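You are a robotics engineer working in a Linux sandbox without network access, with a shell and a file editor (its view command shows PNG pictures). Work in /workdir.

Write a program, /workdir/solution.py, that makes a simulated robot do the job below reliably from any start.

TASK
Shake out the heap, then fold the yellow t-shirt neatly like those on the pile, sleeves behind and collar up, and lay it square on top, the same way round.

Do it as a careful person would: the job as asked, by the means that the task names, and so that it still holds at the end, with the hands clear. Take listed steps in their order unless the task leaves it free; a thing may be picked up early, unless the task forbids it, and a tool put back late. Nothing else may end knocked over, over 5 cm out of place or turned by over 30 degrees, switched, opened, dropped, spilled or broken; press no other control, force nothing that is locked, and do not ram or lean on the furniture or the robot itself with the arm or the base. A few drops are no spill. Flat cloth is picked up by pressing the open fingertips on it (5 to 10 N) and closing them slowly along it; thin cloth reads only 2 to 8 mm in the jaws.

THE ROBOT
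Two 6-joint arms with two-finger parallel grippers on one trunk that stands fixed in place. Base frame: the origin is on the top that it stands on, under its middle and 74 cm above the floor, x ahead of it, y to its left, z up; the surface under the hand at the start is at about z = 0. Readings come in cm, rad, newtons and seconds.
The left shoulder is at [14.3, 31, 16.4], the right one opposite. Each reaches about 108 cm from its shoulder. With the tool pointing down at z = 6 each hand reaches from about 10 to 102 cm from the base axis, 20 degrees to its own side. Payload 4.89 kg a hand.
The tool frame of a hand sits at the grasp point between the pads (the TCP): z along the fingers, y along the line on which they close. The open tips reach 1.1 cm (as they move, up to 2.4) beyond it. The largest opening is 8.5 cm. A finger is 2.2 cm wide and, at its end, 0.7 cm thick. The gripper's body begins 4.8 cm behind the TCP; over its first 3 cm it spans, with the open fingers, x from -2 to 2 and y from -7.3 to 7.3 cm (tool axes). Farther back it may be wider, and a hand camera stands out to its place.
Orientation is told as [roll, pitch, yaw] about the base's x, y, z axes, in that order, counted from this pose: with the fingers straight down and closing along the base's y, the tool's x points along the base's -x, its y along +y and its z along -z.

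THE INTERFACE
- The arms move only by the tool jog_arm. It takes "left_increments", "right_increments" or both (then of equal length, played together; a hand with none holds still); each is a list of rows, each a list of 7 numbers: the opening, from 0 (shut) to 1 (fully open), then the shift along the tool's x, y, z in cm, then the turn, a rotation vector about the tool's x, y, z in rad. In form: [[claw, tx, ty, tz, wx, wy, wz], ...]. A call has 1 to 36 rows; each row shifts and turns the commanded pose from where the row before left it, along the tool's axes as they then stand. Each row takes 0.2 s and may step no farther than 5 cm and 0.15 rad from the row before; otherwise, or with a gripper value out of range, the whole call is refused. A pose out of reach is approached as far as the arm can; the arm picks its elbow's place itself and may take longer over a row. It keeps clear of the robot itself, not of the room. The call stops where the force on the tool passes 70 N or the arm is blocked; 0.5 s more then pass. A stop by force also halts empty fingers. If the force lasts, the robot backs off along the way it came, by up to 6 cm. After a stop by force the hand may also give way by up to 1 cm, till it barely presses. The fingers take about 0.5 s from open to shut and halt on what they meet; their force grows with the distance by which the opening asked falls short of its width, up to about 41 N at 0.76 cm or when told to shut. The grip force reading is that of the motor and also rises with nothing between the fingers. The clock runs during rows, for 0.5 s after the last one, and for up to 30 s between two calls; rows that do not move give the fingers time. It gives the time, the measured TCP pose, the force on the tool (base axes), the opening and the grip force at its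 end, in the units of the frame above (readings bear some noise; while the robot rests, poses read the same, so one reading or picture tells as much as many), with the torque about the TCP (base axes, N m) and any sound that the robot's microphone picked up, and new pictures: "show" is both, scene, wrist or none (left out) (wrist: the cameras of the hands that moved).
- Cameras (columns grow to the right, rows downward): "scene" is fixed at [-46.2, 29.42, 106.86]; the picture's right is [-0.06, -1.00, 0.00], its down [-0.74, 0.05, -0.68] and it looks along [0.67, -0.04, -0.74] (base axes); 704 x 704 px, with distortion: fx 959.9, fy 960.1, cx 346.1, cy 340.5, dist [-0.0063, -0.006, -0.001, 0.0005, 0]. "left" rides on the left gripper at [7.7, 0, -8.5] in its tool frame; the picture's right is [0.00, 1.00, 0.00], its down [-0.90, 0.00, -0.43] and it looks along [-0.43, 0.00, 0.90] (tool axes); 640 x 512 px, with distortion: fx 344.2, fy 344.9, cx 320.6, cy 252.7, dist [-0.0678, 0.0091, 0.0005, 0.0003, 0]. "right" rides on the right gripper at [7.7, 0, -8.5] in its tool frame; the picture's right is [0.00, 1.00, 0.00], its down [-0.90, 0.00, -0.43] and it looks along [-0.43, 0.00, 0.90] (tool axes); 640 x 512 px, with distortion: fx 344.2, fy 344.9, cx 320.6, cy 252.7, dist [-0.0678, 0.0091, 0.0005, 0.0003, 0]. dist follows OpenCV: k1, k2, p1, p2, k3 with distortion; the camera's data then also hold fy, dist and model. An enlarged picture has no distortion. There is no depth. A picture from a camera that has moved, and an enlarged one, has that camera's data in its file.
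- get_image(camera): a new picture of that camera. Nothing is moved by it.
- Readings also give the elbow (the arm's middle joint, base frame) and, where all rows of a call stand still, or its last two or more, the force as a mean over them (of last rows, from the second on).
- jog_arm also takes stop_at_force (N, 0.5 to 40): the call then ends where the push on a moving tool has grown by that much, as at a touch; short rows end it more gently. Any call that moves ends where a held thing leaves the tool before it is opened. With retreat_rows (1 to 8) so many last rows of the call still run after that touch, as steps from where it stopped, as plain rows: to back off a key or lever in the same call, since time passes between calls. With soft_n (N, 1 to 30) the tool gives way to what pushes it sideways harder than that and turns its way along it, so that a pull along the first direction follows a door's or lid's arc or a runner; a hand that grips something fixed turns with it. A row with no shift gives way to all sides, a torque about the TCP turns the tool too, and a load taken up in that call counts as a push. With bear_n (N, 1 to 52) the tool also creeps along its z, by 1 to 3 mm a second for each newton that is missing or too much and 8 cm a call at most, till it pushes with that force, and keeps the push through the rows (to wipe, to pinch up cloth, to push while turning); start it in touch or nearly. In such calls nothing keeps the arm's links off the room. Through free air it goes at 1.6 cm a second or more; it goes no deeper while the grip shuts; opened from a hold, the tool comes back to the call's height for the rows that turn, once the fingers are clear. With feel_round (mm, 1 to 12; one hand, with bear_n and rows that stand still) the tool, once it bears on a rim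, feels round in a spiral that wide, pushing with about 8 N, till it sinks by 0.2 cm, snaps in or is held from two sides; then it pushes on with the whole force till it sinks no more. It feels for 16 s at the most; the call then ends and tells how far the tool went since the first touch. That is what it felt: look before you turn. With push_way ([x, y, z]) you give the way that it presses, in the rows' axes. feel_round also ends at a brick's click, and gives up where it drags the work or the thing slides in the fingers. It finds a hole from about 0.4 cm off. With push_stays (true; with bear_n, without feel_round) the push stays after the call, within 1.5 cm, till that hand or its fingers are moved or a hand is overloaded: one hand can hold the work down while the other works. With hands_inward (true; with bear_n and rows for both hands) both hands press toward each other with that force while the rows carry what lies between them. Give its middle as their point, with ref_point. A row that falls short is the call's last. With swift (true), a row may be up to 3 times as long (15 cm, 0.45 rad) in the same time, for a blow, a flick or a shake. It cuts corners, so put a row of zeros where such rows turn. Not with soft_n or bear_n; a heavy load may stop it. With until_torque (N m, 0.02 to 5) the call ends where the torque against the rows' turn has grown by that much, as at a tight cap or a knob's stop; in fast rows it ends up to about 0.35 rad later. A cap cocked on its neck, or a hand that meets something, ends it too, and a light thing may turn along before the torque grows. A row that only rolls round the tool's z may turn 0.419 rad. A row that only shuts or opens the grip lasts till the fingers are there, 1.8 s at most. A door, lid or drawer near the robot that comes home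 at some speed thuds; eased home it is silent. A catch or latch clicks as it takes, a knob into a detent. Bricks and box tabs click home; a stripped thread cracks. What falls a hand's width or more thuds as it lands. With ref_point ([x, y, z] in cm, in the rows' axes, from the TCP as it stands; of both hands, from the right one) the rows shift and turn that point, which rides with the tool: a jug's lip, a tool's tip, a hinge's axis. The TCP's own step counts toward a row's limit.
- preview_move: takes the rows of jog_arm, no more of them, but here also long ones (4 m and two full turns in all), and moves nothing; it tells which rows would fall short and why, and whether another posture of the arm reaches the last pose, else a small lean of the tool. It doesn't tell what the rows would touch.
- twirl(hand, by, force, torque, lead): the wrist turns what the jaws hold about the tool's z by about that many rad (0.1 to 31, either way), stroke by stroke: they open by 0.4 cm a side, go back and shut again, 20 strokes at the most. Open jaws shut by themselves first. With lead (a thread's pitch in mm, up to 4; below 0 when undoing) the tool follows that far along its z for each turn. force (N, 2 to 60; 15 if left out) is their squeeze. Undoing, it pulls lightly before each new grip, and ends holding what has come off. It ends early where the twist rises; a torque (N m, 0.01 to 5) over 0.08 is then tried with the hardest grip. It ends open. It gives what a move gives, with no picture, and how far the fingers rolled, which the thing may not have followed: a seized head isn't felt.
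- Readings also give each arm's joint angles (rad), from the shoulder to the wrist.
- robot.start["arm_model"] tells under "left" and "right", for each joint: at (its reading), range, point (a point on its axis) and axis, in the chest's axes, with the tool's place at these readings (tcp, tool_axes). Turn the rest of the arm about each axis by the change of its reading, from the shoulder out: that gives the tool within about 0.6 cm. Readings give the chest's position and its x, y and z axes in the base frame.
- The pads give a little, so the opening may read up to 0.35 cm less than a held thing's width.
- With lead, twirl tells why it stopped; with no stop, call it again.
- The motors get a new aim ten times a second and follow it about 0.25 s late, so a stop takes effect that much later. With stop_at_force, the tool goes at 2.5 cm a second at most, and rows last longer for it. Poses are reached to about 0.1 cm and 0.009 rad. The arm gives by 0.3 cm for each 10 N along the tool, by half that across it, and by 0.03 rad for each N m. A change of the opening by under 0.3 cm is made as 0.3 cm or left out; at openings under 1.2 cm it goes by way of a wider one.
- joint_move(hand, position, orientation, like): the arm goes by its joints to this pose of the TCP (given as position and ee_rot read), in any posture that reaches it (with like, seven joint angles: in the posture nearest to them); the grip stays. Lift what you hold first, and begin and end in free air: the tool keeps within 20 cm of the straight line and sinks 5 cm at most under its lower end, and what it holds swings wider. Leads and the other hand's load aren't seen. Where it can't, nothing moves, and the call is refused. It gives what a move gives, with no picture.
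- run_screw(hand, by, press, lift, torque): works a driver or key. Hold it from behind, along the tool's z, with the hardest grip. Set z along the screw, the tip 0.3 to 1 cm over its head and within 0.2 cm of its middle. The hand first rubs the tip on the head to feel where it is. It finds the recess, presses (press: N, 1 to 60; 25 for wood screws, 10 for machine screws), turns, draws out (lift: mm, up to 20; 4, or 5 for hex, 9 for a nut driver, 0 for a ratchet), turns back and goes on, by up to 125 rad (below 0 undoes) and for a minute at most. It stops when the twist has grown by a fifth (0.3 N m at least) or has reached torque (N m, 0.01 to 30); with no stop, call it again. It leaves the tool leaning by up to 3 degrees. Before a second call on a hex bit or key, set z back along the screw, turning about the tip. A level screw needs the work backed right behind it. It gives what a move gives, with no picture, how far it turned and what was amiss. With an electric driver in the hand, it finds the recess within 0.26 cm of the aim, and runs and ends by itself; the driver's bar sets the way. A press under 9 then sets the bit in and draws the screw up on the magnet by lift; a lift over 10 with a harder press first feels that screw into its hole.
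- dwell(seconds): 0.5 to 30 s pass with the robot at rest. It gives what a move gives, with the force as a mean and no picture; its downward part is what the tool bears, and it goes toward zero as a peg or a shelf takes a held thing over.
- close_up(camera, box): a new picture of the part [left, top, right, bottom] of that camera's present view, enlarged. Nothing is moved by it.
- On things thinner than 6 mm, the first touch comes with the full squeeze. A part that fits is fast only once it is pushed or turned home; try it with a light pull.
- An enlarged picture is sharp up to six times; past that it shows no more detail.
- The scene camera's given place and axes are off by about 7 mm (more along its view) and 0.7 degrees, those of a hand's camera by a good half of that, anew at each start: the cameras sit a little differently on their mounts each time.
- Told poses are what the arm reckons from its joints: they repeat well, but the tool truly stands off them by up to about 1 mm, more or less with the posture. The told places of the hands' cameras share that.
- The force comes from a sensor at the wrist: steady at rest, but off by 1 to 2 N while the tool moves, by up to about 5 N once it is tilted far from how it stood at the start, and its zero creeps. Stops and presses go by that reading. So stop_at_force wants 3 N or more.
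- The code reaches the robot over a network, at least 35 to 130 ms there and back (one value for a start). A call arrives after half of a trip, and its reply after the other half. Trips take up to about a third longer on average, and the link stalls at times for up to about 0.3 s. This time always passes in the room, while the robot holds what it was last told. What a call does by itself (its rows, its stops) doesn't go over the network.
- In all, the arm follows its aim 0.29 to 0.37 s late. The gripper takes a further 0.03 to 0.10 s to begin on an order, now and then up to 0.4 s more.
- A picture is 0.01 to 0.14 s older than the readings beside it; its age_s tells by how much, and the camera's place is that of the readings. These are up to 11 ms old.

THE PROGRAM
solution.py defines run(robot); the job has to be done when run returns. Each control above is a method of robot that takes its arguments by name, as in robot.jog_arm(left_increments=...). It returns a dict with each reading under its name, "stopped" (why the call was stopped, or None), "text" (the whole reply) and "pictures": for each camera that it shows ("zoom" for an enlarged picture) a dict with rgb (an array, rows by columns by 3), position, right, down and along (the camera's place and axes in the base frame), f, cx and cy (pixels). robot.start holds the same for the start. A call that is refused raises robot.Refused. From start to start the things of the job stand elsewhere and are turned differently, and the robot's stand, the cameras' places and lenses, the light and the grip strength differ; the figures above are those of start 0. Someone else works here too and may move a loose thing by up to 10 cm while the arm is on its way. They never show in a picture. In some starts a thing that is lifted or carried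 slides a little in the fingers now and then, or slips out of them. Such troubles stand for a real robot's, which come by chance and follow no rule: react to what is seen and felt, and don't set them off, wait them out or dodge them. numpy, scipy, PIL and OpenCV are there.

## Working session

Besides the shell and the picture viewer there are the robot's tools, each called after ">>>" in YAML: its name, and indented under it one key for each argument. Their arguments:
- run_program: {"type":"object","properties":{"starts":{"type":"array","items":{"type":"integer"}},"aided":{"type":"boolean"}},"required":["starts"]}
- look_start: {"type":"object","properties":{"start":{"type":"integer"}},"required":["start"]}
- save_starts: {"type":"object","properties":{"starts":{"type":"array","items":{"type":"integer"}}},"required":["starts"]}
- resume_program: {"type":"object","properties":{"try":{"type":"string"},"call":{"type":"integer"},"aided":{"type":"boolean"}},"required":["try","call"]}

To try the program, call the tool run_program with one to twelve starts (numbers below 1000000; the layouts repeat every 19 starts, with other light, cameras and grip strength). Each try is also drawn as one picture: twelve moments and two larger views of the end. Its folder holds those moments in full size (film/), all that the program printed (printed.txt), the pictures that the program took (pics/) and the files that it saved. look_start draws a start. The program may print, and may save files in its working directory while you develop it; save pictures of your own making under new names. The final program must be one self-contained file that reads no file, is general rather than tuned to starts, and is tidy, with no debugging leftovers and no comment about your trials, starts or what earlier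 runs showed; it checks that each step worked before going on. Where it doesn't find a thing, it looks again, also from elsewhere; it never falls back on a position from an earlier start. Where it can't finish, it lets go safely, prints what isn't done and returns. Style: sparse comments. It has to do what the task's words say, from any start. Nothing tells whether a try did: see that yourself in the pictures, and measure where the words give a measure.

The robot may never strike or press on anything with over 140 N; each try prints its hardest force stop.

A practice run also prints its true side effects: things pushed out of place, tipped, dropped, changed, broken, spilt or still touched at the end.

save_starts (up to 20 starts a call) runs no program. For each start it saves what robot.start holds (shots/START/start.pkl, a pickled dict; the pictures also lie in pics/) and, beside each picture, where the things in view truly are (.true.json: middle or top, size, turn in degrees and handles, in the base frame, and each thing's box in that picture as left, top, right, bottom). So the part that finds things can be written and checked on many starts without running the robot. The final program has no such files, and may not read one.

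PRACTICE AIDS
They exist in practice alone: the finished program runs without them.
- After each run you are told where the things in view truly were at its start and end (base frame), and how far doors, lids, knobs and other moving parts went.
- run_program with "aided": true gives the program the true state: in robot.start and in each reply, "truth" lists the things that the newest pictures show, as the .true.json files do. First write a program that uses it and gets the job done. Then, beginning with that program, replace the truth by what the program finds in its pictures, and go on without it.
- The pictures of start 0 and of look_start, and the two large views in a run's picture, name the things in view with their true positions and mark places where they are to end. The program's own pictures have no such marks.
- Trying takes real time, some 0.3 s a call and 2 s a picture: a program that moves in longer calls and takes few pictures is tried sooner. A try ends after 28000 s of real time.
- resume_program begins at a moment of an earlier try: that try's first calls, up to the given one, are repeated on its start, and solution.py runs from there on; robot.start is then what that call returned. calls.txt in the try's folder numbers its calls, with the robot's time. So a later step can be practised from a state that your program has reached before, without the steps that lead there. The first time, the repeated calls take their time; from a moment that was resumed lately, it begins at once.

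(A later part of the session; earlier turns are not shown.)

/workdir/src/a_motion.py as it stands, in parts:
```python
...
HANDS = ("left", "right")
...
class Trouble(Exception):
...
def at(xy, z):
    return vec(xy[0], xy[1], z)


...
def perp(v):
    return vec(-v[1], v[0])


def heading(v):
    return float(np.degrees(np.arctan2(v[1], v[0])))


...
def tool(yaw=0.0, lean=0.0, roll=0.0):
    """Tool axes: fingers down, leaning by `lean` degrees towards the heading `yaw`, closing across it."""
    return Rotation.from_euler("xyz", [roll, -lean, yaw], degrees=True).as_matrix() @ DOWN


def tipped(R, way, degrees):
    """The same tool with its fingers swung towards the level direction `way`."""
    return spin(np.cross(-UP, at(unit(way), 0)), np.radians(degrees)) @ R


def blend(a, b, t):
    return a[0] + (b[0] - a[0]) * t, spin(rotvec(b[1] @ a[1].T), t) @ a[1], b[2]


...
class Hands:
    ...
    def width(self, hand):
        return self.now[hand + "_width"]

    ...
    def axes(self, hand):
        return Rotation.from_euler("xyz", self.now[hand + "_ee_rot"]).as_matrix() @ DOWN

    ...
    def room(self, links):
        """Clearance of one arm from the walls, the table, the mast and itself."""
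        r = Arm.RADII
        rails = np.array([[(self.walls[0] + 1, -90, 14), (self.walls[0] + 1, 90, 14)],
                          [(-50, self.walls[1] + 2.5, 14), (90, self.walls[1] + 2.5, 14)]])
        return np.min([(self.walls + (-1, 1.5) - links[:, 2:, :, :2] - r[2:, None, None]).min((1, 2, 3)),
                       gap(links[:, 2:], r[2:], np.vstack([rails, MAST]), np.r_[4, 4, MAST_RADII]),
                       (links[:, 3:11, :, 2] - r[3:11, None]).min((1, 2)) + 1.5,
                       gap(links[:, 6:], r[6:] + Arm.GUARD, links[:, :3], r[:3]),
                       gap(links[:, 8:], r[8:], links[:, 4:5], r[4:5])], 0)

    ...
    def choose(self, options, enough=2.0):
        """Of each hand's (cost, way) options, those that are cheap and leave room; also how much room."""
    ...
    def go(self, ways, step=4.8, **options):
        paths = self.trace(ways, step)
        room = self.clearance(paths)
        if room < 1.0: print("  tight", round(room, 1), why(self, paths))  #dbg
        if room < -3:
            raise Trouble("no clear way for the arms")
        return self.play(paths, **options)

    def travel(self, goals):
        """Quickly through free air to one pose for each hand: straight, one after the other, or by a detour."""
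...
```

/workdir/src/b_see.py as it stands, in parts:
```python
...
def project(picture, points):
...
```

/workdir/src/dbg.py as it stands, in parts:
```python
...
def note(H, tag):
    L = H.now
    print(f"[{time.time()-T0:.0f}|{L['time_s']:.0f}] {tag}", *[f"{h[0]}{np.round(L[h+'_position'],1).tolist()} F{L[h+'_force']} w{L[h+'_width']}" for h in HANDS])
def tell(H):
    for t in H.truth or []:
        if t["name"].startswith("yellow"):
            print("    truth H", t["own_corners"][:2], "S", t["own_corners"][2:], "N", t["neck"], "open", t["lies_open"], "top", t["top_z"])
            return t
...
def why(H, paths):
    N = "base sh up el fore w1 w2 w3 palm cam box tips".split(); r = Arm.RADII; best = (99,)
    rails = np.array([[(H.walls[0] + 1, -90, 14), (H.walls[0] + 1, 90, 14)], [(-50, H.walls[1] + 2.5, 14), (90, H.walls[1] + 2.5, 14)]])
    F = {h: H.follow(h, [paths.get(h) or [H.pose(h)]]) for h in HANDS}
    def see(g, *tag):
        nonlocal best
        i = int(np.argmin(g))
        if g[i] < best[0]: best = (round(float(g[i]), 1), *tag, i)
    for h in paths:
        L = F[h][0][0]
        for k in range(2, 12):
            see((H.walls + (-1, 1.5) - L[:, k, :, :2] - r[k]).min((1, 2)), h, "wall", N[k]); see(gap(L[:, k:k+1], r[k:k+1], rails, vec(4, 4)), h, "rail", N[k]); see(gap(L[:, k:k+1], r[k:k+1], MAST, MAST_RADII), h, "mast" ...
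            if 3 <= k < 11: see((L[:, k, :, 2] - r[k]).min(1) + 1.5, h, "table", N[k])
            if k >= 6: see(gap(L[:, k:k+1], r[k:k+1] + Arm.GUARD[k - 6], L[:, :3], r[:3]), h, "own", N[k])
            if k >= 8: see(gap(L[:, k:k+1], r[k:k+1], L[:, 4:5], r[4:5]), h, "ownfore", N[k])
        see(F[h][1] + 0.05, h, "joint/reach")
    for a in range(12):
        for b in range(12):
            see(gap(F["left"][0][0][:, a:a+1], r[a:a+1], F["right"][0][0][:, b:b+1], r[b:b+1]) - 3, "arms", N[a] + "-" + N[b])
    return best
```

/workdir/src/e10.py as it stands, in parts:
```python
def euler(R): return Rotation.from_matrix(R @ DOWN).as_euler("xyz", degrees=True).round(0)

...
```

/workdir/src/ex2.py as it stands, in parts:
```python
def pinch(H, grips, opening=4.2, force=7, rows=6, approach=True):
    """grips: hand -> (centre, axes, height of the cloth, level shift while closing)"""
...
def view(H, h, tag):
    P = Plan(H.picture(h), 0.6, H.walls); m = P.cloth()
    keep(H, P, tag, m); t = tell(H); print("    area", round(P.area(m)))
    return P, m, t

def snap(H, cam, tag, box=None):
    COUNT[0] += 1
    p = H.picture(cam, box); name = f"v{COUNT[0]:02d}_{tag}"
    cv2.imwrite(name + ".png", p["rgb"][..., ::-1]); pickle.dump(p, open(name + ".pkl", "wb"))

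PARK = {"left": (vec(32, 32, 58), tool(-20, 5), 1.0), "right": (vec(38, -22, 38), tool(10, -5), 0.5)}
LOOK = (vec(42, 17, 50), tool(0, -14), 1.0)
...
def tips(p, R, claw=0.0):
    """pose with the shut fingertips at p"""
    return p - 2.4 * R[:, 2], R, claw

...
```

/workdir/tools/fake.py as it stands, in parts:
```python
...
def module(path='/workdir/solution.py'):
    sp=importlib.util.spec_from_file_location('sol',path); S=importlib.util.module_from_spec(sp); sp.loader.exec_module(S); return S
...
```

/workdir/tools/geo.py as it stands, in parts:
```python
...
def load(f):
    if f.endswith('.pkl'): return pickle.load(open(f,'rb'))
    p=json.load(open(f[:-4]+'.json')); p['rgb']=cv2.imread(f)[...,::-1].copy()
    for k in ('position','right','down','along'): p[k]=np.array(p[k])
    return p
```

```bash
cd /workdir; cat src/e4.py src/e8.py src/e9.py src/e10.py
```

```text
def pinch(H, grips, opening=4.5, force=7):
    c = opening / FULL_OPENING
    H.go({h: [(at(p, tip_reach(opening) + z), R, c)] for h, (p, R, z) in grips.items()}, step=3.5)
    H.play({h: [(*H.pose(h)[:2], c * k) for k in (1, 1, 1, 1, 1, .75, .5, .25, 0, 0)] for h in grips}, bear_n=force)
    note(H, "pinched")

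def shake(H, hands, d, n=2):
    H.play({h: [(H.position(h) + d * k, H.axes(h), 0) for k in [1, 0] * n + [0]] for h in hands}, swift=True)

def view(H, h, tag):
    P = Plan(H.picture(h), 1.0, H.walls); m = P.cloth()
    keep(H, P, tag, m); tell(H); print("    area", round(P.area(m)))
    return P, m

def far_end(P, m, origin):
    o = P.outline(m)
    tip = o[np.argmax(np.linalg.norm(o - origin, axis=1))]
    pts = P.xy[m]
    inward = unit(pts[np.linalg.norm(pts - tip, axis=1) < 5].mean(0) - tip)
    return tip, inward

def run(robot):
    H = Hands(robot); H.walls = vec(66, 57)
    H.go({"left": [(vec(42, 20, 54), tool(0, -12))], "right": [(vec(38, -20, 35), tool(10))]})
    P, m = view(H, "left", "heap")
    c = P.xy[m].mean(0); c += (P.eye[:2] - c) * 0.08
    H.go({"left": [(vec(32, 32, 58), tool(-20, 5))]})
    H.go({"right": [(at(c, 18), tool(20), 0.7), (at(c, 9.5),)]})
    H.play({"right": [(*H.pose("right")[:2], 0)]}); note(H, "top")
    h = "right"
    ENDS = {"right": (vec(50, 22, 52), tool(60, 45), vec(51, -26, 3.5), tool(20, 0)), "left": (vec(50, -16, 52), tool(-55, 45), vec(51, 32, 3.5), tool(-20, 0))}
    PARK = {"left": (vec(32, 32, 58), tool(-20, 5), 1.0), "right": (vec(35, -30, 45), tool(0, -5), 1.0)}
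    LOOK = {"left": (vec(52, 18, 40), tool(0, -15), 1.0), "right": (vec(52, -12, 40), tool(0, -15), 1.0)}
    for k in range(3):
        o = OTHER[h]; s = 1 if h == "left" else -1
        top, Rt, end, Re = ENDS[h]
        if k: H.go({o: [(H.position(o) + 6 * UP, None, 0.6), PARK[o]], h: [(H.position(h),), (at(H.position(h), 25),)]})
        H.go({h: [(vec(46, 5, 35), tool(-30 * s, 10)), (vec(48, 3, 66), tool(-50 * s, 45))]}); note(H, "up")
        shake(H, [h], vec(0, 0, -12))
        H.go({h: [(top + [0, 0, 3], Rt), (end, Re)]}); note(H, "laid")
        H.go({o: [LOOK[o]]})
        P, m = view(H, o, "line")
        tip, inward = far_end(P, m, end[:2])
        g = tip + 2.5 * inward
        yaw = wrap(heading(inward) + 30 * -s, 180) + 30 * s
        yaw = wrap(heading(inward), 180)
        if o == "left" and yaw > 60: yaw -= 180
        if o == "right" and yaw < -60: yaw += 180
        print("   tip", tip.round(1), "L", np.linalg.norm(tip - end[:2]).round(1), "yaw", round(yaw))
        H.go({o: [(at(g, 12), tool(yaw), 0.53)]})
        pinch(H, {o: (g, tool(yaw), 1.0)})
        h = o
    D = np.linalg.norm(H.position("left") - H.position("right")) + 1
    def pair(x, z, lean=0, D=D):
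        return {"left": (vec(x, 8 + D / 2, z), tool(-60, lean)), "right": (vec(x, 8 - D / 2, z), tool(60, lean))}
    H.go({h: [(at(H.position(h), 20),), pair(45, 50, 10)[h]] for h in HANDS}); note(H, "both up")
    for k in range(3):
        H.go({h: [pair(45, 50, 10, D + 1.5 * k + 1.5)[h], (None,), (None,)] for h in HANDS}); note(H, "stretch")
        if H.force("right")[1] - H.force("left")[1] > 5: break
    D = np.linalg.norm(H.position("left") - H.position("right"))
    shake(H, HANDS, vec(0, 0, -10))
    H.picture("scene"); tell(H)
    H.go({h: [pair(28, 40, 0, D)[h] if 0 else (vec(30, 8 + (D / 2 if h == "left" else -D / 2), 38), tool(-30 if h == "left" else 30)), (vec(55, 12 + (D / 2 - 1) * (1 if h == "left" else -1), 3.5), tool(-30 if h == "left" else 30))] for h in HANDS}); note(H, "laid")
    H.play({h: [(*H.pose(h)[:2], 0.5)] for h in HANDS})
    H.go({"left": [(H.position("left") + 8 * UP,), (vec(42, 15, 54), tool(0, -12), 1.0)], "right": [(H.position("right") + 8 * UP,), PARK["right"]]})
    view(H, "left", "spread")

def run(robot):
    H = Hands(robot); H.walls = vec(64, 55.5)
    eL, nL = vec(50.8, 35.7), unit(vec(0.35, -0.93))
    eR, nR = vec(32.6, 13.3), unit(vec(0.97, -0.23))
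    gL, gR = eL + 1.2 * nL, eR + 1.0 * nR
    RL = tipped(tool(heading(nL) - 90), direction(heading(nL) + 90), 15); RR = tool(heading(nR) + 90)
    H.go({"left": [(at(gL, 25), RL, 0.5), (at(gL, 10),)], "right": [(vec(35, 0, 25), tool(40), 0.5), (at(gR, 10), RR)]})
    pinch(H, {"left": (gL, RL, 0.7), "right": (gR, RR, 0.7)})
    C = 18.5
    def pair(x, z, lean, y=C, twist=0, inward=0, D=27.0):
        return {"left": (vec(x, y + D / 2, z), tipped(tool(-90 - twist, inward), (1, 0), lean)), "right": (vec(x, y - D / 2, z), tipped(tool(90 + twist, inward), (1, 0), lean))}
    H.go({h: [(at(H.position(h), 15),), pair(40, 50, 0)[h]] for h in HANDS}); note(H, "up")
    shake(H, HANDS, vec(0, 0, -8))
    H.go({h: [pair(40, 49, 0, inward=20, twist=30)[h], pair(40, 48, 10)[h], pair(56, 47, 20)[h], pair(36, 26, -5)[h], pair(25, 14, -25, inward=15)[h]] for h in HANDS}, step=[4.8, 4.8, 4.8, 4.5, 4]); note(H, "low")
    snap(H, "scene", "low"); tell(H)
    H.go({h: [pair(22.5, 7, -30, inward=15, D=19)[h], pair(21.5, 2.9, -35, inward=10, D=14)[h]] for h in HANDS}, step=3); note(H, "in")
    snap(H, "scene", "in"); tell(H); snap(H, "left", "in"); snap(H, "right", "in")
    H.go({h: [pair(21, 2.8, -38, inward=10, D=27.5)[h]] for h in HANDS}, step=2); note(H, "out")
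    P, m, t = look(H, "flat")

def fold_side(H, O, down, s, tip, corner, b0=11.0):
    out = s * perp(down)
    near, far = ("left", "right") if s > 0 else ("right", "left")
    options, grips = {}, {}
    for h, edge in ((near, tip), (far, corner - 2.5 * down)):
        g = edge - 1.0 * out; m = g - 2.1 * out
        r = (m - O) @ out - b0; axis = m - r * out
        if h == near:
            arc = [(r * np.cos(f), 0.8 + 0.75 * r * np.sin(f)) for f in np.radians([30, 60, 90, 120, 150])] + [(-r, 1.8), (-r, 1.8)]
        else:
            arc = [(r, 2), (r - 1.2, 3.5), (r - 3, 4.5), (-r, 4.5), (-r - 1.5, 3.2), (-r - 1.2, 1.8), (-r, 1.5)]
        rolls = [-5, 0, 8, 16, 24, 32, 35]
        def way(R, k):
            return [(at(g, 2) - 12 * R[:, 2], R, 0.5), tips(at(g, 0.3), R, 0.5)] + [tips(at(axis + b * out, z), tipped(R, out, k * roll)) for (b, z), roll in zip(arc, rolls)]
        options[h] = [(c + (1 - k) * (1 if h == near else 3), way(R, k)) for c, R in grips_along(out, (0, -20, 20)) for k in (1, 0.5, 0)]
        grips[h] = g
    ways, room = H.choose(options)
    for h in HANDS: print("   ", h, [Rotation.from_matrix(ways[h][i][1] @ DOWN).as_euler("xyz", degrees=True).round(0) for i in (0, -1)])
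    H.travel({h: ways[h][0] for h in HANDS})
    pinch(H, {h: (grips[h], ways[h][0][1], 0.7, -2.1 * out) for h in HANDS})
    H.go({h: ways[h][2:5] for h in HANDS}, step=3); snap(H, "scene", "mid"); tell(H)
    H.go({h: ways[h][5:] for h in HANDS}, step=3); note(H, "folded")
    snap(H, "scene", "folded"); tell(H)
    return look(H, "side")

def run(robot):
    H = Hands(robot); H.walls = vec(64, 55.5)
    O = vec(13.8, 18.8); down = unit(vec(58.7, 19.1) - O)
    P, m, t = fold_side(H, O, down, -1, vec(24.2, -6.5), vec(58.8, 1.9))
    if t is None: return
    c = np.array(t["own_corners"])[:, :2]
    corner = c[:2][np.argmax(c[:2, 1])]; tip = c[2:][np.argmax(c[2:, 1])]
    O2 = np.array(t["neck"][:2]) + (0, 0.3); down = unit(corner - perp(down) * 16.9 - O2)
    fold_side(H, O2, down, 1, tip + (0.5, 0.6), corner)

def euler(R): return Rotation.from_matrix(R @ DOWN).as_euler("xyz", degrees=True).round(0)

def across(way, leans, tilts, slack=(0, -15, 15)):
    """(cost, yaw, axes): closing along `way`; lean about the closing line; tilt of the fingers towards `way`"""
    return [(abs(dy) / 20 + abs(lean) / 30 + tc, yaw, tipped(tool(yaw, lean), way, tilt))
            for dy in slack for yaw in (wrap(heading(way) - 90 + dy), wrap(heading(way) + 90 + dy)) for lean in leans for tilt, tc in tilts]

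def half(H, hem, down, length):
    side = perp(down); options = {}; grips = {}
    for h, s in zip(HANDS, (1, -1)):
        grips[h] = g = hem + s * 7.6 * side - 2.2 * down
        options[h] = [(c, [(at(g, 2) - 12 * R[:, 2], R, 0.5), tips(at(g, 0.3), R, 0.5)]) for c, yaw, R in across(down, (0, -12, 12, -25, 25), [(0, 0), (8, 0.3), (14, 0.8), (20, 2)])]
    ways, room = H.choose(options, 1.5)
    print([euler(ways[h][0][1]) for h in HANDS])
    H.travel({h: ways[h][0] for h in HANDS})
    pinch(H, {h: (grips[h], ways[h][0][1], 2.0, -1.0 * down) for h in HANDS})
    for h in HANDS:
        start = grips[h] - down; end = grips[h] + (2.2 - length + 4.8) * down; R0 = H.axes(h); r = np.linalg.norm(end - start) / 2
        options[h] = []
        for c, yaw, R in across(down, (0, -15, 15, -30, 30), [(15, 0), (0, 0.2), (-12, 0.6), (-24, 1.2), (-36, 2)]):
            if R[:, 1] @ R0[:, 1] < 0: continue
            way = [tips(at((start + end) / 2 + r * np.cos(f) * down, 0.5 + 3 * u + 0.62 * r * np.sin(f)), blend((0, R0, 0), (0, R, 0), u)[1]) for u in np.linspace(0, 1, 7)[1:] for f in [np.pi * u]]
            options[h].append((c, way + [tips(at(end, 3.5), R, 0.3), tips(at(end - 4.5 * down, 3.2), R, 0.3), tips(at(end - 3 * down, 9), R, 0.3)]))
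    ways, room = H.choose(options, 1.5)
    print([euler(ways[h][-1][1]) for h in HANDS])
    H.go({h: ways[h][:3] for h in HANDS}, step=3.5); snap(H, "scene", "mid")
    H.go({h: ways[h][3:6] for h in HANDS}, step=3.5); note(H, "over"); snap(H, "scene", "over"); tell(H)
    H.go({h: ways[h][6:7] for h in HANDS}); snap(H, "scene", "open"); tell(H)
    H.go({h: ways[h][7:] for h in HANDS}, step=2)
    H.travel({"left": LOOK, "right": PARK["right"]})
    P, m, t = view(H, "left", "half")
    snap(H, "scene", "half", (350, 330, 560, 500))
    return P, m

def transfer(H, P, m, down, centre, u):
    P = Plan(P.picture, 2.0, H.walls); m = P.cloth()
    pts = P.xy[m]; a, b = pts @ down, pts @ perp(down)
    b0 = (np.percentile(b, 2) + np.percentile(b, 98)) / 2; a1 = np.percentile(a[abs(b - b0) < 4], 99.5)
    print("pack", a.min().round(1), a1.round(1), np.percentile(b, [1, 99]).round(1))
    g = (a1 - 1.6) * down + b0 * perp(down)
    R0 = tool(heading(down) - 90)
    H.travel({"left": (at(g, 14), R0, 0.62), "right": (vec(15, -82, 54), tool(-95, 0), 0.3)}); snap(H, "right", "park")
    pinch(H, {"left": (g, R0, 3.2, -1.3 * down)}, opening=5.2)
    snap(H, "scene", "pinch", (350, 330, 560, 500))
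    H.go({"left": [tips(at(g - 3 * down, 11), R0), tips(at(g - 5 * down, 20), R0), tips(at(g - 3 * down, 28), R0)]}, step=3.5); note(H, "lifted")
    snap(H, "scene", "lift"); tell(H)
    options = []
    for c, yaw, R in across(u, (0, -15, 15, -30, 30), [(30, 0), (15, 0.2), (0, 0.5), (-15, 1), (-30, 2)], (0,)):
        if R[:, 1] @ R0[:, 1] > 0:
            R1 = tool(yaw)
            options.append((c, [tips(at(centre + 20 * u, 27), R1), tips(at(centre + 17 * u, 24), R1), tips(at(centre + 8 * u, 22), R1), tips(at(centre - 3 * u, 14), blend((0, R1, 0), (0, R, 0), 0.6)[1]), tips(at(centre - 9.5 * u, 8.5), R)]))
    ways, room = H.choose({"left": options}); way = ways["left"]; print(euler(way[-1][1]))
    H.go({"left": way[:2]}, step=3.5); snap(H, "scene", "front"); snap(H, "left", "front"); tell(H)
    H.go({"left": way[2:4]}, step=3); snap(H, "scene", "drape"); snap(H, "left", "drape"); tell(H)
    H.go({"left": way[4:]}, step=3); note(H, "placed"); snap(H, "scene", "placed"); tell(H)
    p, R, _ = H.pose("left")
    H.go({"left": [(p, R, 0.35)]})
    H.go({"left": [(p - at(3 * u, 0), R, 0.35), (p - at(3 * u, -8), R, 0.35)]}, step=2)
    H.go({"left": [(at(centre + vec(5, 3), 30), tool(-60, 0))]})
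    H.travel({"left": (at(centre + vec(10, 3), 40), tool(0, -14), 1.0)})
    P = Plan(H.picture("left"), 8, H.walls); keep(H, P, "end", P.cloth()); tell(H)
    snap(H, "scene", "end", (150, 470, 400, 670))

def run(robot):
    H = Hands(robot); H.walls = vec(64, 55.5)
    down = unit(vec(1, 0.01))
    P, m = half(H, vec(58.8, 19.4), down, 45.0)
    transfer(H, P, m, down, vec(17.4, -18.7), direction(9))
```

View /workdir/start0/pics/000_scene.png

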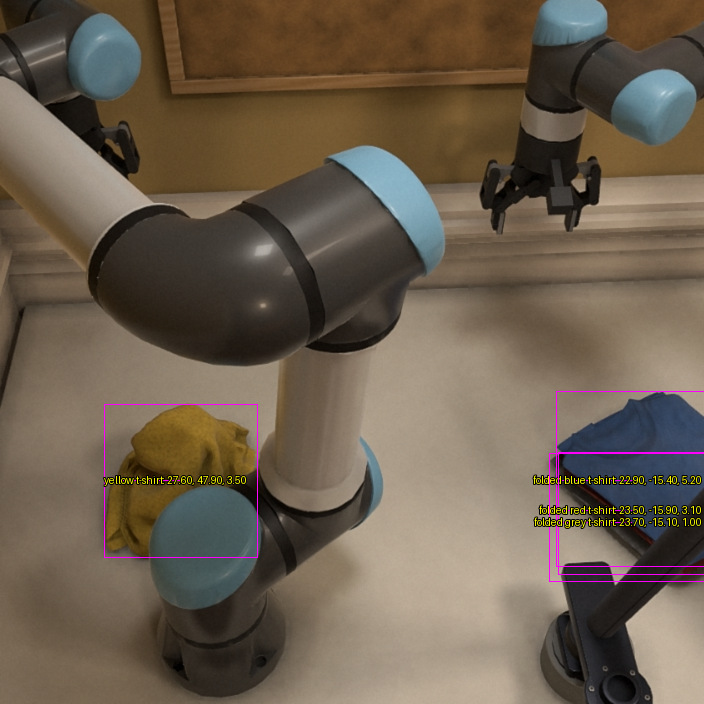

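```bash
cd /workdir; ls runs/012_start14 runs/012_start14/* runs/011_start14 | head -100; cat runs/012_start14/printed.txt; tail -30 runs/011_start14/calls.txt; cat tools/ov.py tools/mont.py tools/fake.py /tmp/f.py
```

```text
runs/012_start14/calls.txt
runs/012_start14/film.png
runs/012_start14/printed.txt
runs/012_start14/solution.py
runs/012_start14/v01_mid.pkl
runs/012_start14/v01_mid.png
runs/012_start14/v02_over.pkl
runs/012_start14/v02_over.png
runs/012_start14/v03_open.pkl
runs/012_start14/v03_open.png
runs/012_start14/v04_half.pkl
runs/012_start14/v04_half.png
runs/012_start14/v05_half.pkl
runs/012_start14/v05_half.png
runs/012_start14/v06_park.pkl
runs/012_start14/v06_park.png
runs/012_start14/v07_pinch.pkl
runs/012_start14/v07_pinch.png
runs/012_start14/v08_lift.pkl
runs/012_start14/v08_lift.png
runs/012_start14/v09_front.pkl
runs/012_start14/v09_front.png
runs/012_start14/v10_front.pkl
runs/012_start14/v10_front.png
runs/012_start14/v11_drape.pkl
runs/012_start14/v11_drape.png
runs/012_start14/v12_drape.pkl
runs/012_start14/v12_drape.png
runs/012_start14/v13_placed.pkl
runs/012_start14/v13_placed.png
runs/012_start14/v14_end.pkl
runs/012_start14/v14_end.png
runs/012_start14/v15_end.pkl
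runs/012_start14/v15_end.png

runs/011_start14:
calls.txt
film
film.png
pics
printed.txt
solution.py
v01_mid.pkl
v01_mid.png
v02_folded.pkl
v02_folded.png
v03_side.pkl
v03_side.png
v04_mid.pkl
v04_mid.png
v05_folded.pkl
v05_folded.png
v06_side.pkl
v06_side.png

runs/012_start14:
calls.txt
film
film.png
pics
printed.txt
solution.py
v01_mid.pkl
v01_mid.png
v02_over.pkl
v02_over.png
v03_open.pkl
v03_open.png
v04_half.pkl
v04_half.png
v05_half.pkl
v05_half.png
v06_park.pkl
v06_park.png
v07_pinch.pkl
v07_pinch.png
v08_lift.pkl
v08_lift.png
v09_front.pkl
v09_front.png
v10_front.pkl
v10_front.png
v11_drape.pkl
v11_drape.png
v12_drape.pkl
v12_drape.png
v13_placed.pkl
v13_placed.png
v14_end.pkl
v14_end.png
v15_end.pkl
v15_end.png

runs/012_start14/film:
00_141s.png
01_150s.png
02_171s.png
03_182s.png
04_194s.png
05_194s.png
    choose: room 1.1 cost 2.0
[array([ 14.,   0., -89.]), array([-14., -12.,  94.])]
  tight 0.2 (0.2, 'right', 'rail', 'palm', 2)
stopped: stopped in row 3 (right hand): the force on the tool passed its limit at 70 N (the readings are from after the stop); the commanded pose is now the measured one
[171|191] pinched in 3.2 l[55.1, 27.0, 4.7] F[0.3, 0.3, 0.8] w0.0 r[55.2, 11.2, 4.9] F[-0.8, -0.7, -0.3] w0.0
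    choose: room 1.8 cost 2.9
[array([-25.,  14., -96.]), array([  0., -30.,  91.])]
[186|196] over l[19.4, 26.1, 5.7] F[1.1, 0.7, 0.4] w0.0 r[18.7, 10.1, 5.6] F[-0.6, 0.1, 0.1] w0.0
    truth H [[58.3, 24.8, 1.9], [59.1, 13.5, 2.0]] S [[23.7, 17.7, 1.0], [23.4, 18.1, 3.1]] N [14.9, 18.3, 0.2] open 0.53 top 4.0
    truth H [[58.3, 24.8, 1.9], [59.1, 13.5, 2.0]] S [[23.7, 17.7, 0.9], [23.4, 18.0, 3.0]] N [14.9, 18.3, 0.2] open 0.53 top 3.8
    truth H [[58.3, 24.8, 1.9], [59.1, 13.5, 2.0]] S [[23.7, 17.7, 0.9], [23.3, 17.9, 2.9]] N [14.8, 18.1, 0.2] open 0.54 top 3.9
    area 943
pack 14.0 58.5 [ 8.5 29.2]
  tight travel -0.5 (-0.5, 'left', 'wall', 'palm', 8)
  tight -2.2 (-2.2, 'left', 'rail', 'palm', 2)
stopped: stopped in row 3 (left hand): the force on the tool passed its limit at 72 N (the readings are from after the stop); the commanded pose is now the measured one
[229|210] pinched in 3.4 l[55.2, 19.6, 13.6] F[0.2, 0.1, 0.7] w0.0 r[15.0, -81.9, 54.5] F[0.4, -0.1, 0.0] w2.59
[233|212] lifted l[53.8, 19.4, 30.4] F[0.5, 0.1, 0.2] w0.0 r[15.0, -81.9, 54.5] F[0.1, -0.3, 0.0] w2.59
    truth H [[58.3, 24.8, 1.9], [59.1, 13.5, 2.0]] S [[23.7, 17.7, 0.9], [23.3, 17.9, 2.9]] N [14.8, 18.1, 0.2] open 0.54 top 3.9
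    choose: room 4.5 cost 0.0
[ 30.   0. -81.]
    truth H [[58.3, 24.8, 1.9], [59.1, 13.5, 2.0]] S [[23.7, 17.7, 0.9], [23.3, 17.9, 2.9]] N [14.8, 18.1, 0.2] open 0.54 top 3.9
    truth H [[58.3, 24.8, 1.9], [59.1, 13.5, 2.0]] S [[23.7, 17.7, 0.9], [23.3, 17.9, 2.9]] N [14.8, 18.1, 0.2] open 0.54 top 3.9
[248|221] placed l[6.8, -20.4, 10.6] F[0.8, 0.1, 0.5] w0.0 r[15.0, -81.9, 54.5] F[0.2, -0.3, 0.0] w2.59
    truth H [[58.3, 24.8, 1.9], [59.1, 13.5, 2.0]] S [[23.7, 17.7, 0.9], [23.3, 17.9, 2.9]] N [14.8, 18.1, 0.2] open 0.54 top 3.9
    truth H [[58.3, 24.8, 1.9], [59.1, 13.5, 2.0]] S [[23.7, 17.7, 0.9], [23.3, 17.9, 2.9]] N [14.8, 18.1, 0.2] open 0.54 top 3.9
50 133.3 s get_image
51 133.5 s get_image
52 133.7 s get_image
53 135.3 s jog_arm
54 136.6 s jog_arm
55 140.9 s jog_arm
56 141.0 s get_image
57 144.8 s jog_arm
58 146.4 s jog_arm
59 150.2 s jog_arm
60 152.2 s jog_arm
61 152.4 s get_image
62 154.6 s jog_arm
63 154.8 s get_image
64 156.0 s jog_arm
65 157.6 s jog_arm
66 159.8 s jog_arm
67 160.0 s get_image
68 166.2 s jog_arm
69 168.0 s jog_arm
70 171.4 s jog_arm
71 173.4 s jog_arm
72 173.5 s get_image
73 175.8 s jog_arm
74 176.0 s get_image
75 177.2 s jog_arm
76 178.8 s jog_arm
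77 180.1 s jog_arm
78 182.0 s jog_arm
79 182.1 s get_image
import sys; sys.path.insert(0,'/workdir/tools')
from geo import *
# ov.py out x0 x1 y0 y1 res z files...
out=sys.argv[1]; x0,x1,y0,y1,res,z=map(float,sys.argv[2:8]); ims=[]
for f in sys.argv[8:]:
    im=ortho(load(f),x0,x1,y0,y1,res,z,grid=False).astype(np.float32)
    im=np.clip(im*(215/max(np.percentile(im,97),1)),0,255).astype(np.uint8)
    im=drawgrid(im,x0,x1,y0,y1,res); cv2.putText(im,f[-32:],(30,12),0,0.4,(0,0,255)); ims.append(im)
cols=max(1,min(len(ims),1700//ims[0].shape[1]))
while len(ims)%cols: ims.append(ims[0]*0)
cv2.imwrite(out,np.vstack([np.hstack(ims[i:i+cols]) for i in range(0,len(ims),cols)]))
import sys,cv2,numpy as np
def mont(files,out,cols=4,w=400,labels=None):
    ims=[]
    for i,f in enumerate(files):
        im=cv2.imread(f) if isinstance(f,str) else f
        s=w/im.shape[1]
        im=cv2.resize(im,None,fx=s,fy=s,interpolation=cv2.INTER_AREA)
        lab=labels[i] if labels else (f[-28:] if isinstance(f,str) else str(i))
        cv2.putText(im,lab,(3,14),0,0.45,(0,0,0),3);cv2.putText(im,lab,(3,14),0,0.45,(255,255,255),1)
        ims.append(im)
    h=max(i.shape[0] for i in ims)
    rows=(len(ims)+cols-1)//cols
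    M=np.zeros((rows*h,cols*w,3),np.uint8)
    for i,im in enumerate(ims):
        M[i//cols*h:i//cols*h+im.shape[0],i%cols*w:i%cols*w+im.shape[1]]=im[:,:w]
    cv2.imwrite(out,M)
if __name__=='__main__':
    mont(sys.argv[4:],sys.argv[1],int(sys.argv[2]),int(sys.argv[3]))
"""Kinematic stand-in for the robot: catches crashes and unreachable ways before a real run."""
import sys, pickle, numpy as np, importlib.util, os
from scipy.spatial.transform import Rotation as Rot
DOWN=np.diag([-1.,1,-1])
def module(path='/workdir/solution.py'):
    sp=importlib.util.spec_from_file_location('sol',path); S=importlib.util.module_from_spec(sp); sp.loader.exec_module(S); return S
class Fake:
    class Refused(Exception): pass
    def __init__(s,S,start=14,draw=None):
        s.S=S; s.start=pickle.load(open(f'/workdir/shots/{start}/start.pkl','rb')); s.st=dict(s.start)
        s.arms={h:S.Arm(s.start['arm_model'][h],np.array(s.start['chest position'])) for h in S.HANDS}
        s.draw=draw; s.log=[]
    def jog_arm(s,left_increments=None,right_increments=None,**kw):
        st=dict(s.st); n=0
        for h,rows in(('left',left_increments),('right',right_increments)):
            if rows is None: continue
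            assert 1<=len(rows)<=36; n=len(rows)
            p=np.array(st[h+'_position']); R=Rot.from_euler('xyz',st[h+'_ee_rot']).as_matrix()@DOWN
            q=np.array(st[h+'_joint angles'])[s.S.Arm.JOINTS]
            for r in rows:
                m=3 if kw.get('swift') else 1
                assert 0<=r[0]<=1 and np.linalg.norm(r[1:4])<=5*m and np.linalg.norm(r[4:])<=.15*m,r
                p=p+R@r[1:4]; R=R@Rot.from_rotvec(r[4:]).as_matrix(); q=s.arms[h].inverse(p[None],R[None],q[None])[0][0]
            st[h+'_position']=list(p); st[h+'_ee_rot']=list(Rot.from_matrix(R@DOWN).as_euler('xyz')); st[h+'_width']=max(0.3,rows[-1][0]*8.5)
            st[h+'_joint angles']=list(np.insert(q,2,0))
        st['time_s']+=n*.2+.6; st['stopped']=None; s.st=st; s.log.append(st); return st
    def dwell(s,seconds): s.st=dict(s.st,time_s=s.st['time_s']+seconds); return s.st
    def get_image(s,camera):
        if camera=='scene': return dict(pictures={'scene':s.start['pictures']['scene']})
        p=np.array(s.st[camera+'_position']); R=Rot.from_euler('xyz',s.st[camera+'_ee_rot']).as_matrix()@DOWN
        pic=dict(position=p+R@[7.7,0,-8.5],right=R@[0,1,0],down=R@[-.9026,0,-.4305],along=R@[-.4305,0,.9026],f=344.2,cx=320.,cy=253.)
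        im=np.full((512,640,3),(170,155,135),np.uint8)
        import cv2
        for poly,z,col in s.draw(s):
            uv=s.S.project(pic,np.c_[np.array(poly,float),np.full(len(poly),z)]); cv2.fillPoly(im,[uv.round().astype(np.int32)],col)
        pic['rgb']=im; return dict(pictures={camera:pic})
import sys,os,pickle; sys.path.insert(0,'/workdir/tools')
from fake import *
S=module(); os.makedirs('/tmp/fk',exist_ok=True); os.chdir('/tmp/fk')
def draw(F): return [([(14,8),(14,30),(37,30),(37,8)],2,(160,120,25))]
F=Fake(S,14,draw); H=S.Hands(F); H.walls=S.vec(64,55.5); H.go({"left":[S.LOOK],"right":[S.PARK["right"]]})
F.close_up=lambda camera,box: dict(pictures=dict(zoom=F.start['pictures']['scene']))
F.start=dict(F.st); S.run(F)
if len(sys.argv)>1:
    for st in F.log[-int(sys.argv[1]):]: print(round(st['time_s'],1),np.round(st['left_position']),np.round(st['right_position']),np.round(st['right_joint angles'],2))
```

```bash
cd /workdir; python3 tools/mont.py view/m.png 3 560 runs/011_start14/v03_side.png runs/011_start14/v06_side.png runs/012_start14/v14_end.png runs/012_start14/v01_mid.png runs/012_start14/v10_front.png runs/012_start14/v12_drape.png; ls runs/010_start14
```

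```text
calls.txt
film
film.png
pics
printed.txt
solution.py
v01_low.pkl
v01_low.png
v02_in.pkl
v02_in.png
v03_in.pkl
v03_in.png
v04_in.pkl
v04_in.png
v05_flat.pkl
v05_flat.png
```

View /workdir/view/m.png

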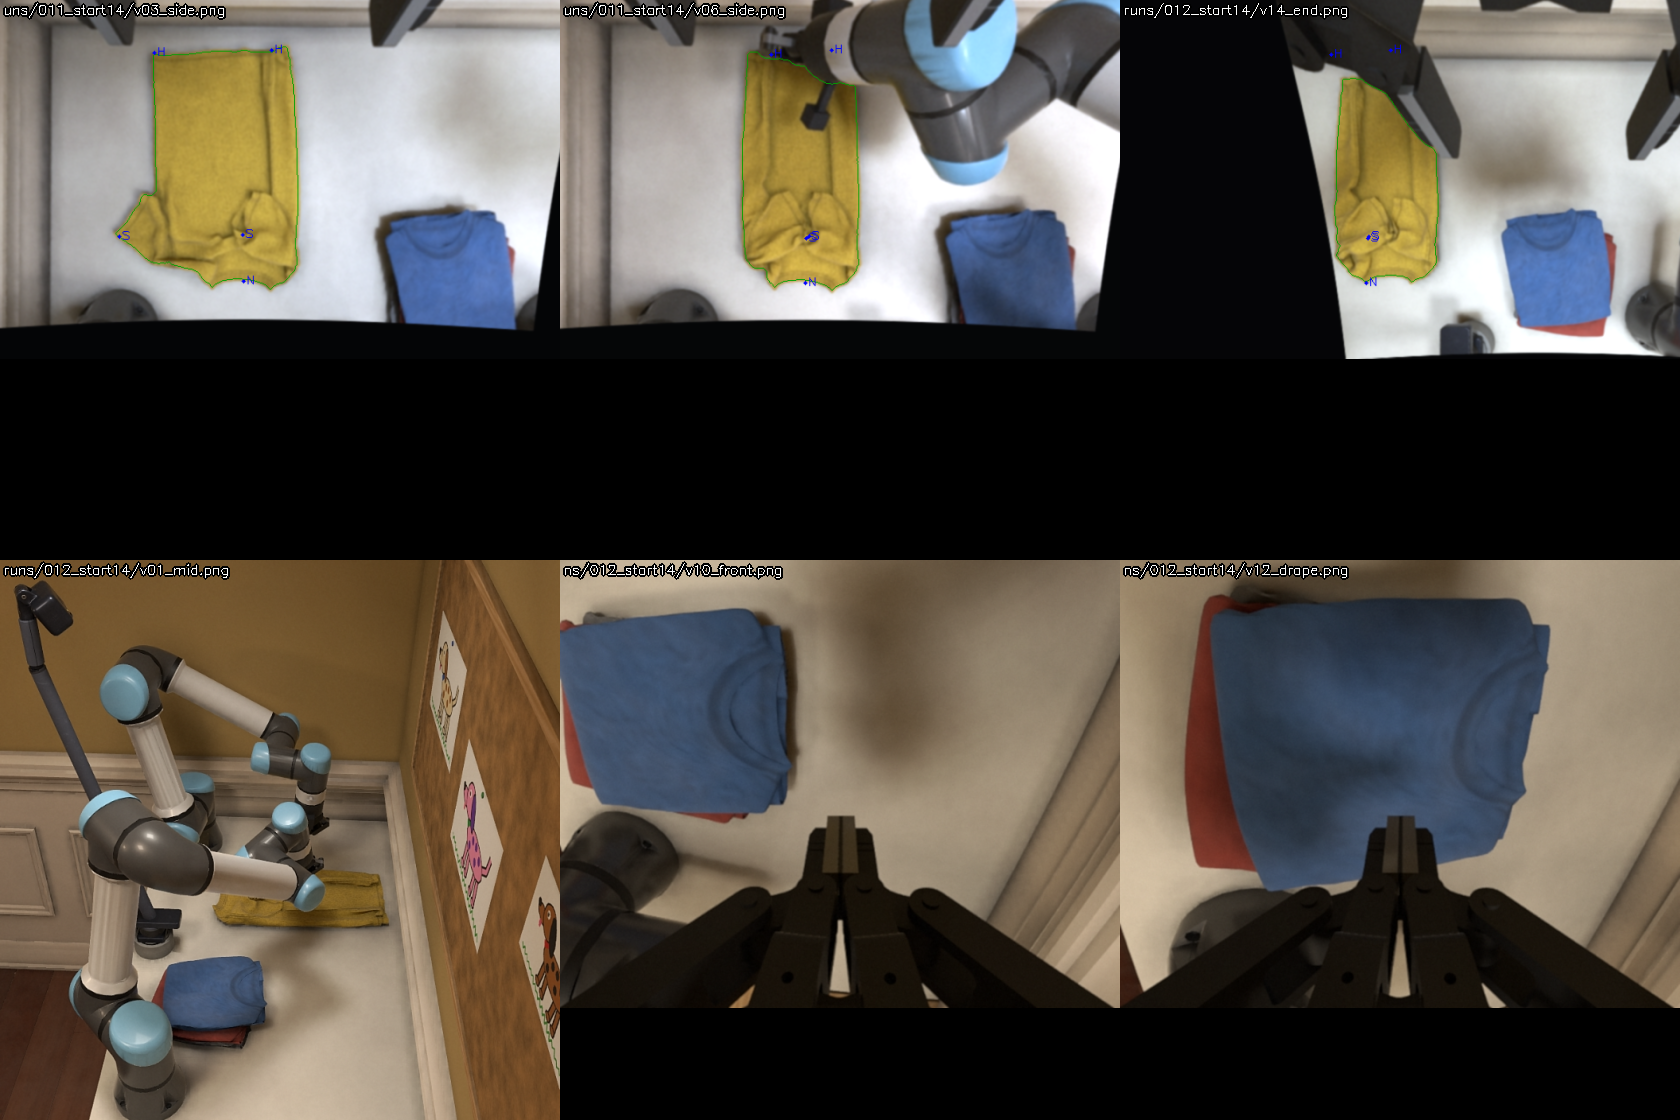

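```bash
cd /workdir; cat > /tmp/rail.py <<'E'
import sys,pickle; sys.path.insert(0,'tools')
from fake import *
import cv2
S=module()
p=pickle.load(open('runs/012_start14/v01_mid.pkl','rb'))
print(p['position'],p['along'])
k=6; x0,y0,x1,y1=420,220,620,420
im=cv2.resize(p['rgb'][y0:y1,x0:x1,::-1],None,fx=k,fy=k,interpolation=cv2.INTER_CUBIC)
im=np.clip(im*1.3,0,255).astype(np.uint8)
for z in range(0,31,5):
  for d in (-6,-4,-2,0,2,4):
    u=(S.project(p,np.array([64+d,55+d,z]))-(x0,y0)+.5)*k
    cv2.circle(im,tuple(u.round().astype(int).tolist()),3,(0,0,255) if d==0 else (255,0,0),-1)
    if d==-6: cv2.putText(im,str(z),tuple((u-(30,0)).round().astype(int).tolist()),0,.5,(0,0,255))
cv2.imwrite('view/m.png',im)
E
python3 /tmp/rail.py; sed -n 1,12p runs/012_start14/calls.txt; tail -32 runs/012_start14/calls.txt | head -12
```

```text
[  34.91 -133.2   142.59] [-0.0358  0.7847 -0.6188]
1 2.0 s jog_arm
2 2.1 s get_image
3 4.1 s jog_arm
4 7.5 s jog_arm
5 10.5 s jog_arm
6 14.3 s jog_arm
7 16.1 s jog_arm
8 20.9 s jog_arm
9 23.1 s jog_arm
10 23.2 s get_image
11 26.3 s jog_arm
12 27.7 s jog_arm
83 191.0 s jog_arm
84 193.6 s jog_arm
85 193.7 s get_image
86 196.2 s jog_arm
87 196.4 s get_image
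88 197.4 s jog_arm
89 197.6 s get_image
90 199.6 s jog_arm
91 201.7 s jog_arm
92 201.8 s get_image
93 202.2 s close_up
94 205.1 s jog_arm
```

View /workdir/view/m.png

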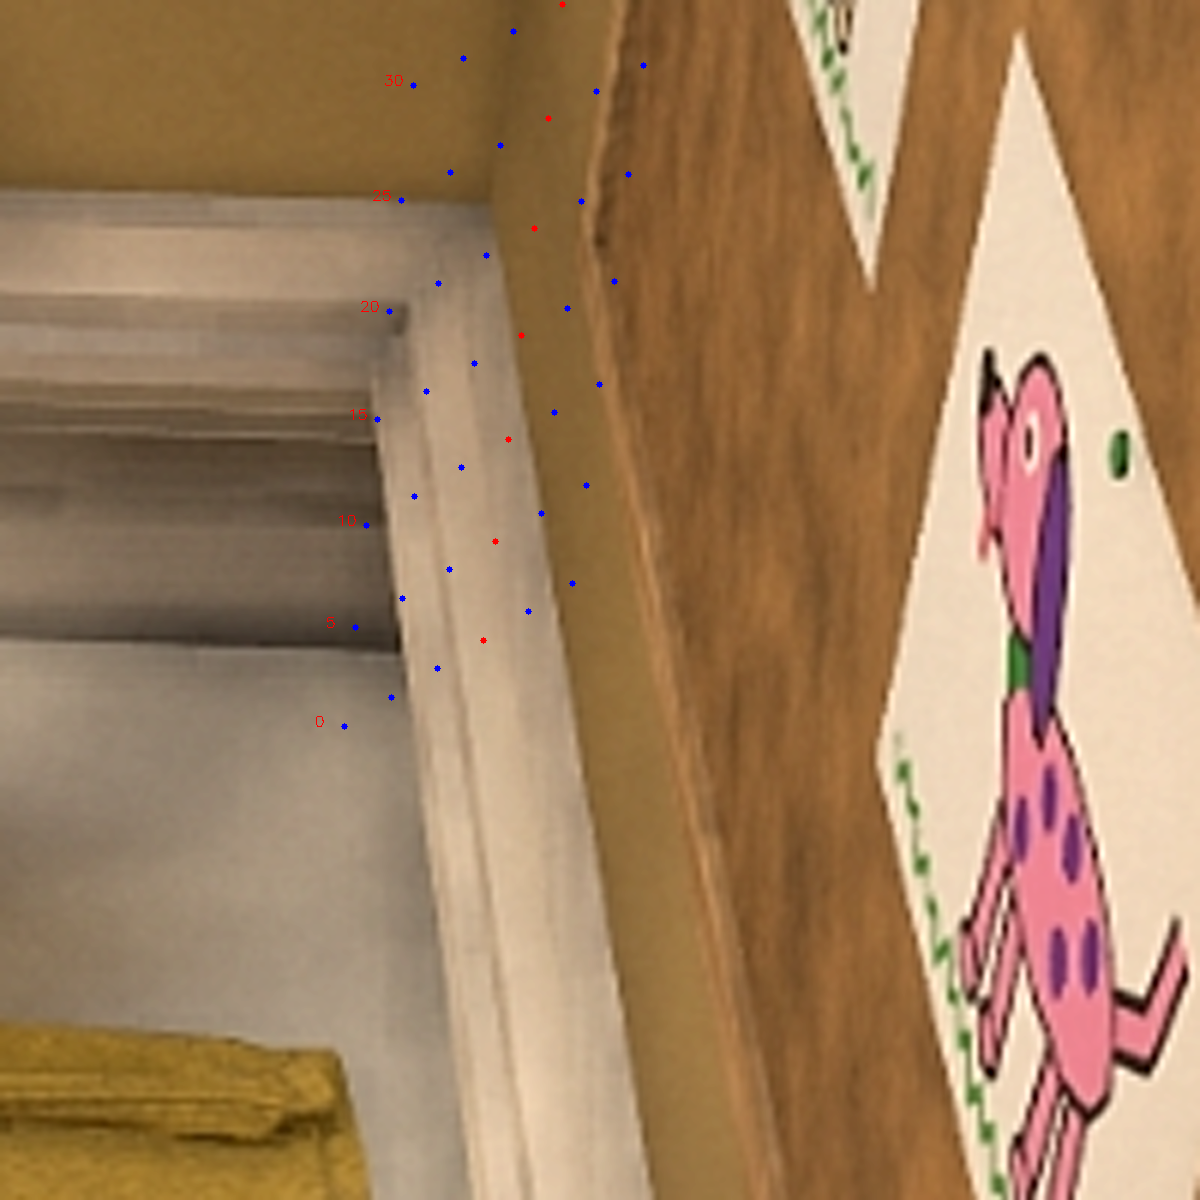

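```bash
cd /workdir; python3 - <<'E'
s=open('src/e10.py').read()
i=s.index('def half'); j=s.index('def transfer')
half='''def half(H, hem, down, length):
    side = perp(down); options = {}; grips = {}
    for h, s in zip(HANDS, (1, -1)):
        grips[h] = g = hem + s * 9.8 * side - 1.5 * down
        options[h] = [(c, [(at(g, 2) - 12 * R[:, 2], R, 0.5), tips(at(g, 0.3), R, 0.5)]) for dy in (0, 15, -15) for lean in (20, 27, 34) for c, R in [(abs(dy) / 20 + lean / 30, tool(heading(down) + dy, lean))]]
    ways, room = H.choose(options, 2)
    print([euler(ways[h][0][1]) for h in HANDS])
    H.travel({h: ways[h][0] for h in HANDS})
    pinch(H, {h: (grips[h], ways[h][0][1], 1.6, -1.0 * s * side) for h, s in zip(HANDS, (1, -1))})
    if min(H.width(h) for h in HANDS) < 0.1: raise Trouble("miss")
    for h, s in zip(HANDS, (1, -1)):
        start = grips[h] - s * side; end = start + (1.5 - length + 3.5) * down; R0 = H.axes(h); r = np.linalg.norm(end - start) / 2
        options[h] = []
        for dy in (0, 15, -15, 30, -30):
          for lean in (-45, -35, -25):
            for roll in (0, 15):
                R = tipped(tool(heading(down) + dy, lean), -s * side, roll)
                way = [tips(at((start + end) / 2 + r * np.cos(f) * down, 0.5 + 3.5 * u + 0.7 * r * np.sin(f)), blend((0, R0, 0), (0, R, 0), u)[1]) for u in np.linspace(0, 1, 7)[1:] for f in [np.pi * u]]
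                options[h].append((abs(dy) / 20 + (45 + lean) / 20 + roll / 30, way + [tips(at(end, 4), R, 0.3), tips(at(end - 2.5 * down, 4), R, 0.3), tips(at(end - 2.5 * down, 8), R, 0.3), tips(at(end + 4 * down, 14), R, 0.3)]))
    ways, room = H.choose(options, 1.5)
    print([euler(ways[h][-1][1]) for h in HANDS])
    H.go({h: ways[h][:3] for h in HANDS}, step=3.5); snap(H, "scene", "mid", ZOOM)
    H.go({h: ways[h][3:6] for h in HANDS}, step=3.5); note(H, "over"); snap(H, "scene", "over", ZOOM); tell(H)
    H.go({h: ways[h][6:7] for h in HANDS}); snap(H, "scene", "open", ZOOM); tell(H)
    H.go({h: ways[h][7:] for h in HANDS}, step=2.5)
    H.travel({"left": LOOK, "right": PARK["right"]})
    P, m, t = view(H, "left", "half")
    snap(H, "scene", "half", (240, 360, 440, 500))
    return P, m

ZOOM = (200, 290, 520, 530)
'''
s=s[:i]+half+s[j:]
s=s.replace('(350, 330, 560, 500)','(240, 360, 440, 500)').replace('snap(H, "scene", "lift")','snap(H, "scene", "lift", ZOOM)')
for t in ("front","drape","placed"): s=s.replace('snap(H, "scene", "%s")'%t,'snap(H, "scene", "%s", (140, 360, 480, 660))'%t)
s=s.replace('; snap(H, "right", "park")','')
s=s.replace('''    snap(H, "scene", "pinch"''','''    if H.width("left") < 0.1: return
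    snap(H, "scene", "pinch"''')
open('src/e11.py','w').write(s)
a=open('src/a_motion.py').read()
a=a.replace('[(self.walls[0] + 1, -90, 14), (self.walls[0] + 1, 90, 14)]','[(self.walls[0] + 0.5, -90, 14), (self.walls[0] + 0.5, 90, 14)]')
open('src/a_motion.py','w').write(a)
a=open('src/dbg.py').read()
a=a.replace('[(H.walls[0] + 1, -90, 14), (H.walls[0] + 1, 90, 14)]','[(H.walls[0] + .5, -90, 14), (H.walls[0] + .5, 90, 14)]')
open('src/dbg.py','w').write(a)
E
tools/mk.sh src/a_motion.py src/b_see.py src/dbg.py src/ex2.py src/e11.py; python3 /tmp/f.py
```

```text
    choose: room 2.6 cost 1.8
[array([ -0., -27.,   1.]), array([ -0., -27.,   1.])]
[0|8] pinched in 3.0 l[56.2, 28.2, 4.2] F[0.0, 0.0, 0.0] w0.3 r[56.3, 10.6, 4.2] F[0.0, 0.0, 0.0] w0.3
    choose: room 2.0 cost 0.0
[array([ 0., 45.,  1.]), array([ 0., 45.,  1.])]
[0|12] over l[18.9, 27.8, 5.7] F[0.0, 0.0, 0.0] w0.3 r[19.1, 10.2, 5.7] F[0.0, 0.0, 0.0] w0.3
    area 532
pack 14.2 37.2 [ 8.  29.5]
[1|23] pinched in 3.0 l[34.1, 19.1, 5.4] F[0.0, 0.0, 0.0] w0.3 r[15.0, -82.0, 54.0] F[0.0, 0.0, 0.0] w2.55
[1|26] lifted l[32.4, 19.0, 30.4] F[0.0, 0.0, 0.0] w0.3 r[15.0, -82.0, 54.0] F[0.0, 0.0, 0.0] w2.55
    choose: room 4.5 cost 0.0
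[ 30.   0. -81.]
[1|32] placed l[6.8, -20.4, 10.6] F[0.0, 0.0, 0.0] w0.3 r[15.0, -82.0, 54.0] F[0.0, 0.0, 0.0] w2.55
```

>>> resume_program:
  try: "011_start14"
  call: 79
  aided: true

```text
start 14: the program crashed; ended at 195 s after 4 calls; force stops 0; side effects: paint tee is still touched; picture: runs/013_start14/film.png
truly, at the start (base frame, cm): yellow t-shirt middle [30.5, 26.7, 3.5], its own corners (two of the hem, then the upper outer ends) [[22.4, 27.7, 0.2], [30.2, 29.0, 0.1], [31.4, 16.7, 0.1], [24.9, 34.4, 0.3]], the middle of its top edge [39.3, 20.8, 0.2], 17% lying open; folded blue t-shirt middle [14.9, -19.7, 5.2], turned -96.0 degrees; folded red t-shirt middle [15.0, -20.8, 3.1], turned -95.0 degrees
truly, at the end (base frame, cm): yellow t-shirt middle [35.1, 18.8, 0.8], its own corners (two of the hem, then the upper outer ends) [[58.8, 25.9, 1.4], [59.9, 12.7, 1.3], [23.9, 17.7, 1.0], [23.5, 18.0, 3.1]], the middle of its top edge [14.9, 18.3, 0.2], 54% lying open
    choose: room 2.6 cost 1.8
[array([ -0., -27.,   1.]), array([ -0., -27.,   1.])]
[61|195] pinched in 8.0 l[56.9, 28.2, 3.0] F[-0.7, 0.1, 5.9] w0.0 r[57.1, 10.6, 3.0] F[-1.7, -1.9, 7.7] w0.48
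Traceback (most recent call last):
  File "solution.py", line 569, in run
    P, m = half(H, vec(58.8, 19.4), down, 45.0)
           ~~~~^^^^^^^^^^^^^^^^^^^^^^^^^^^^^^^^
  File "solution.py", line 514, in half
    if min(H.width(h) for h in HANDS) < 0.1: raise Trouble("miss")
                                             ^^^^^^^^^^^^^^^^^^^^^
<run_path>.Trouble: miss
```

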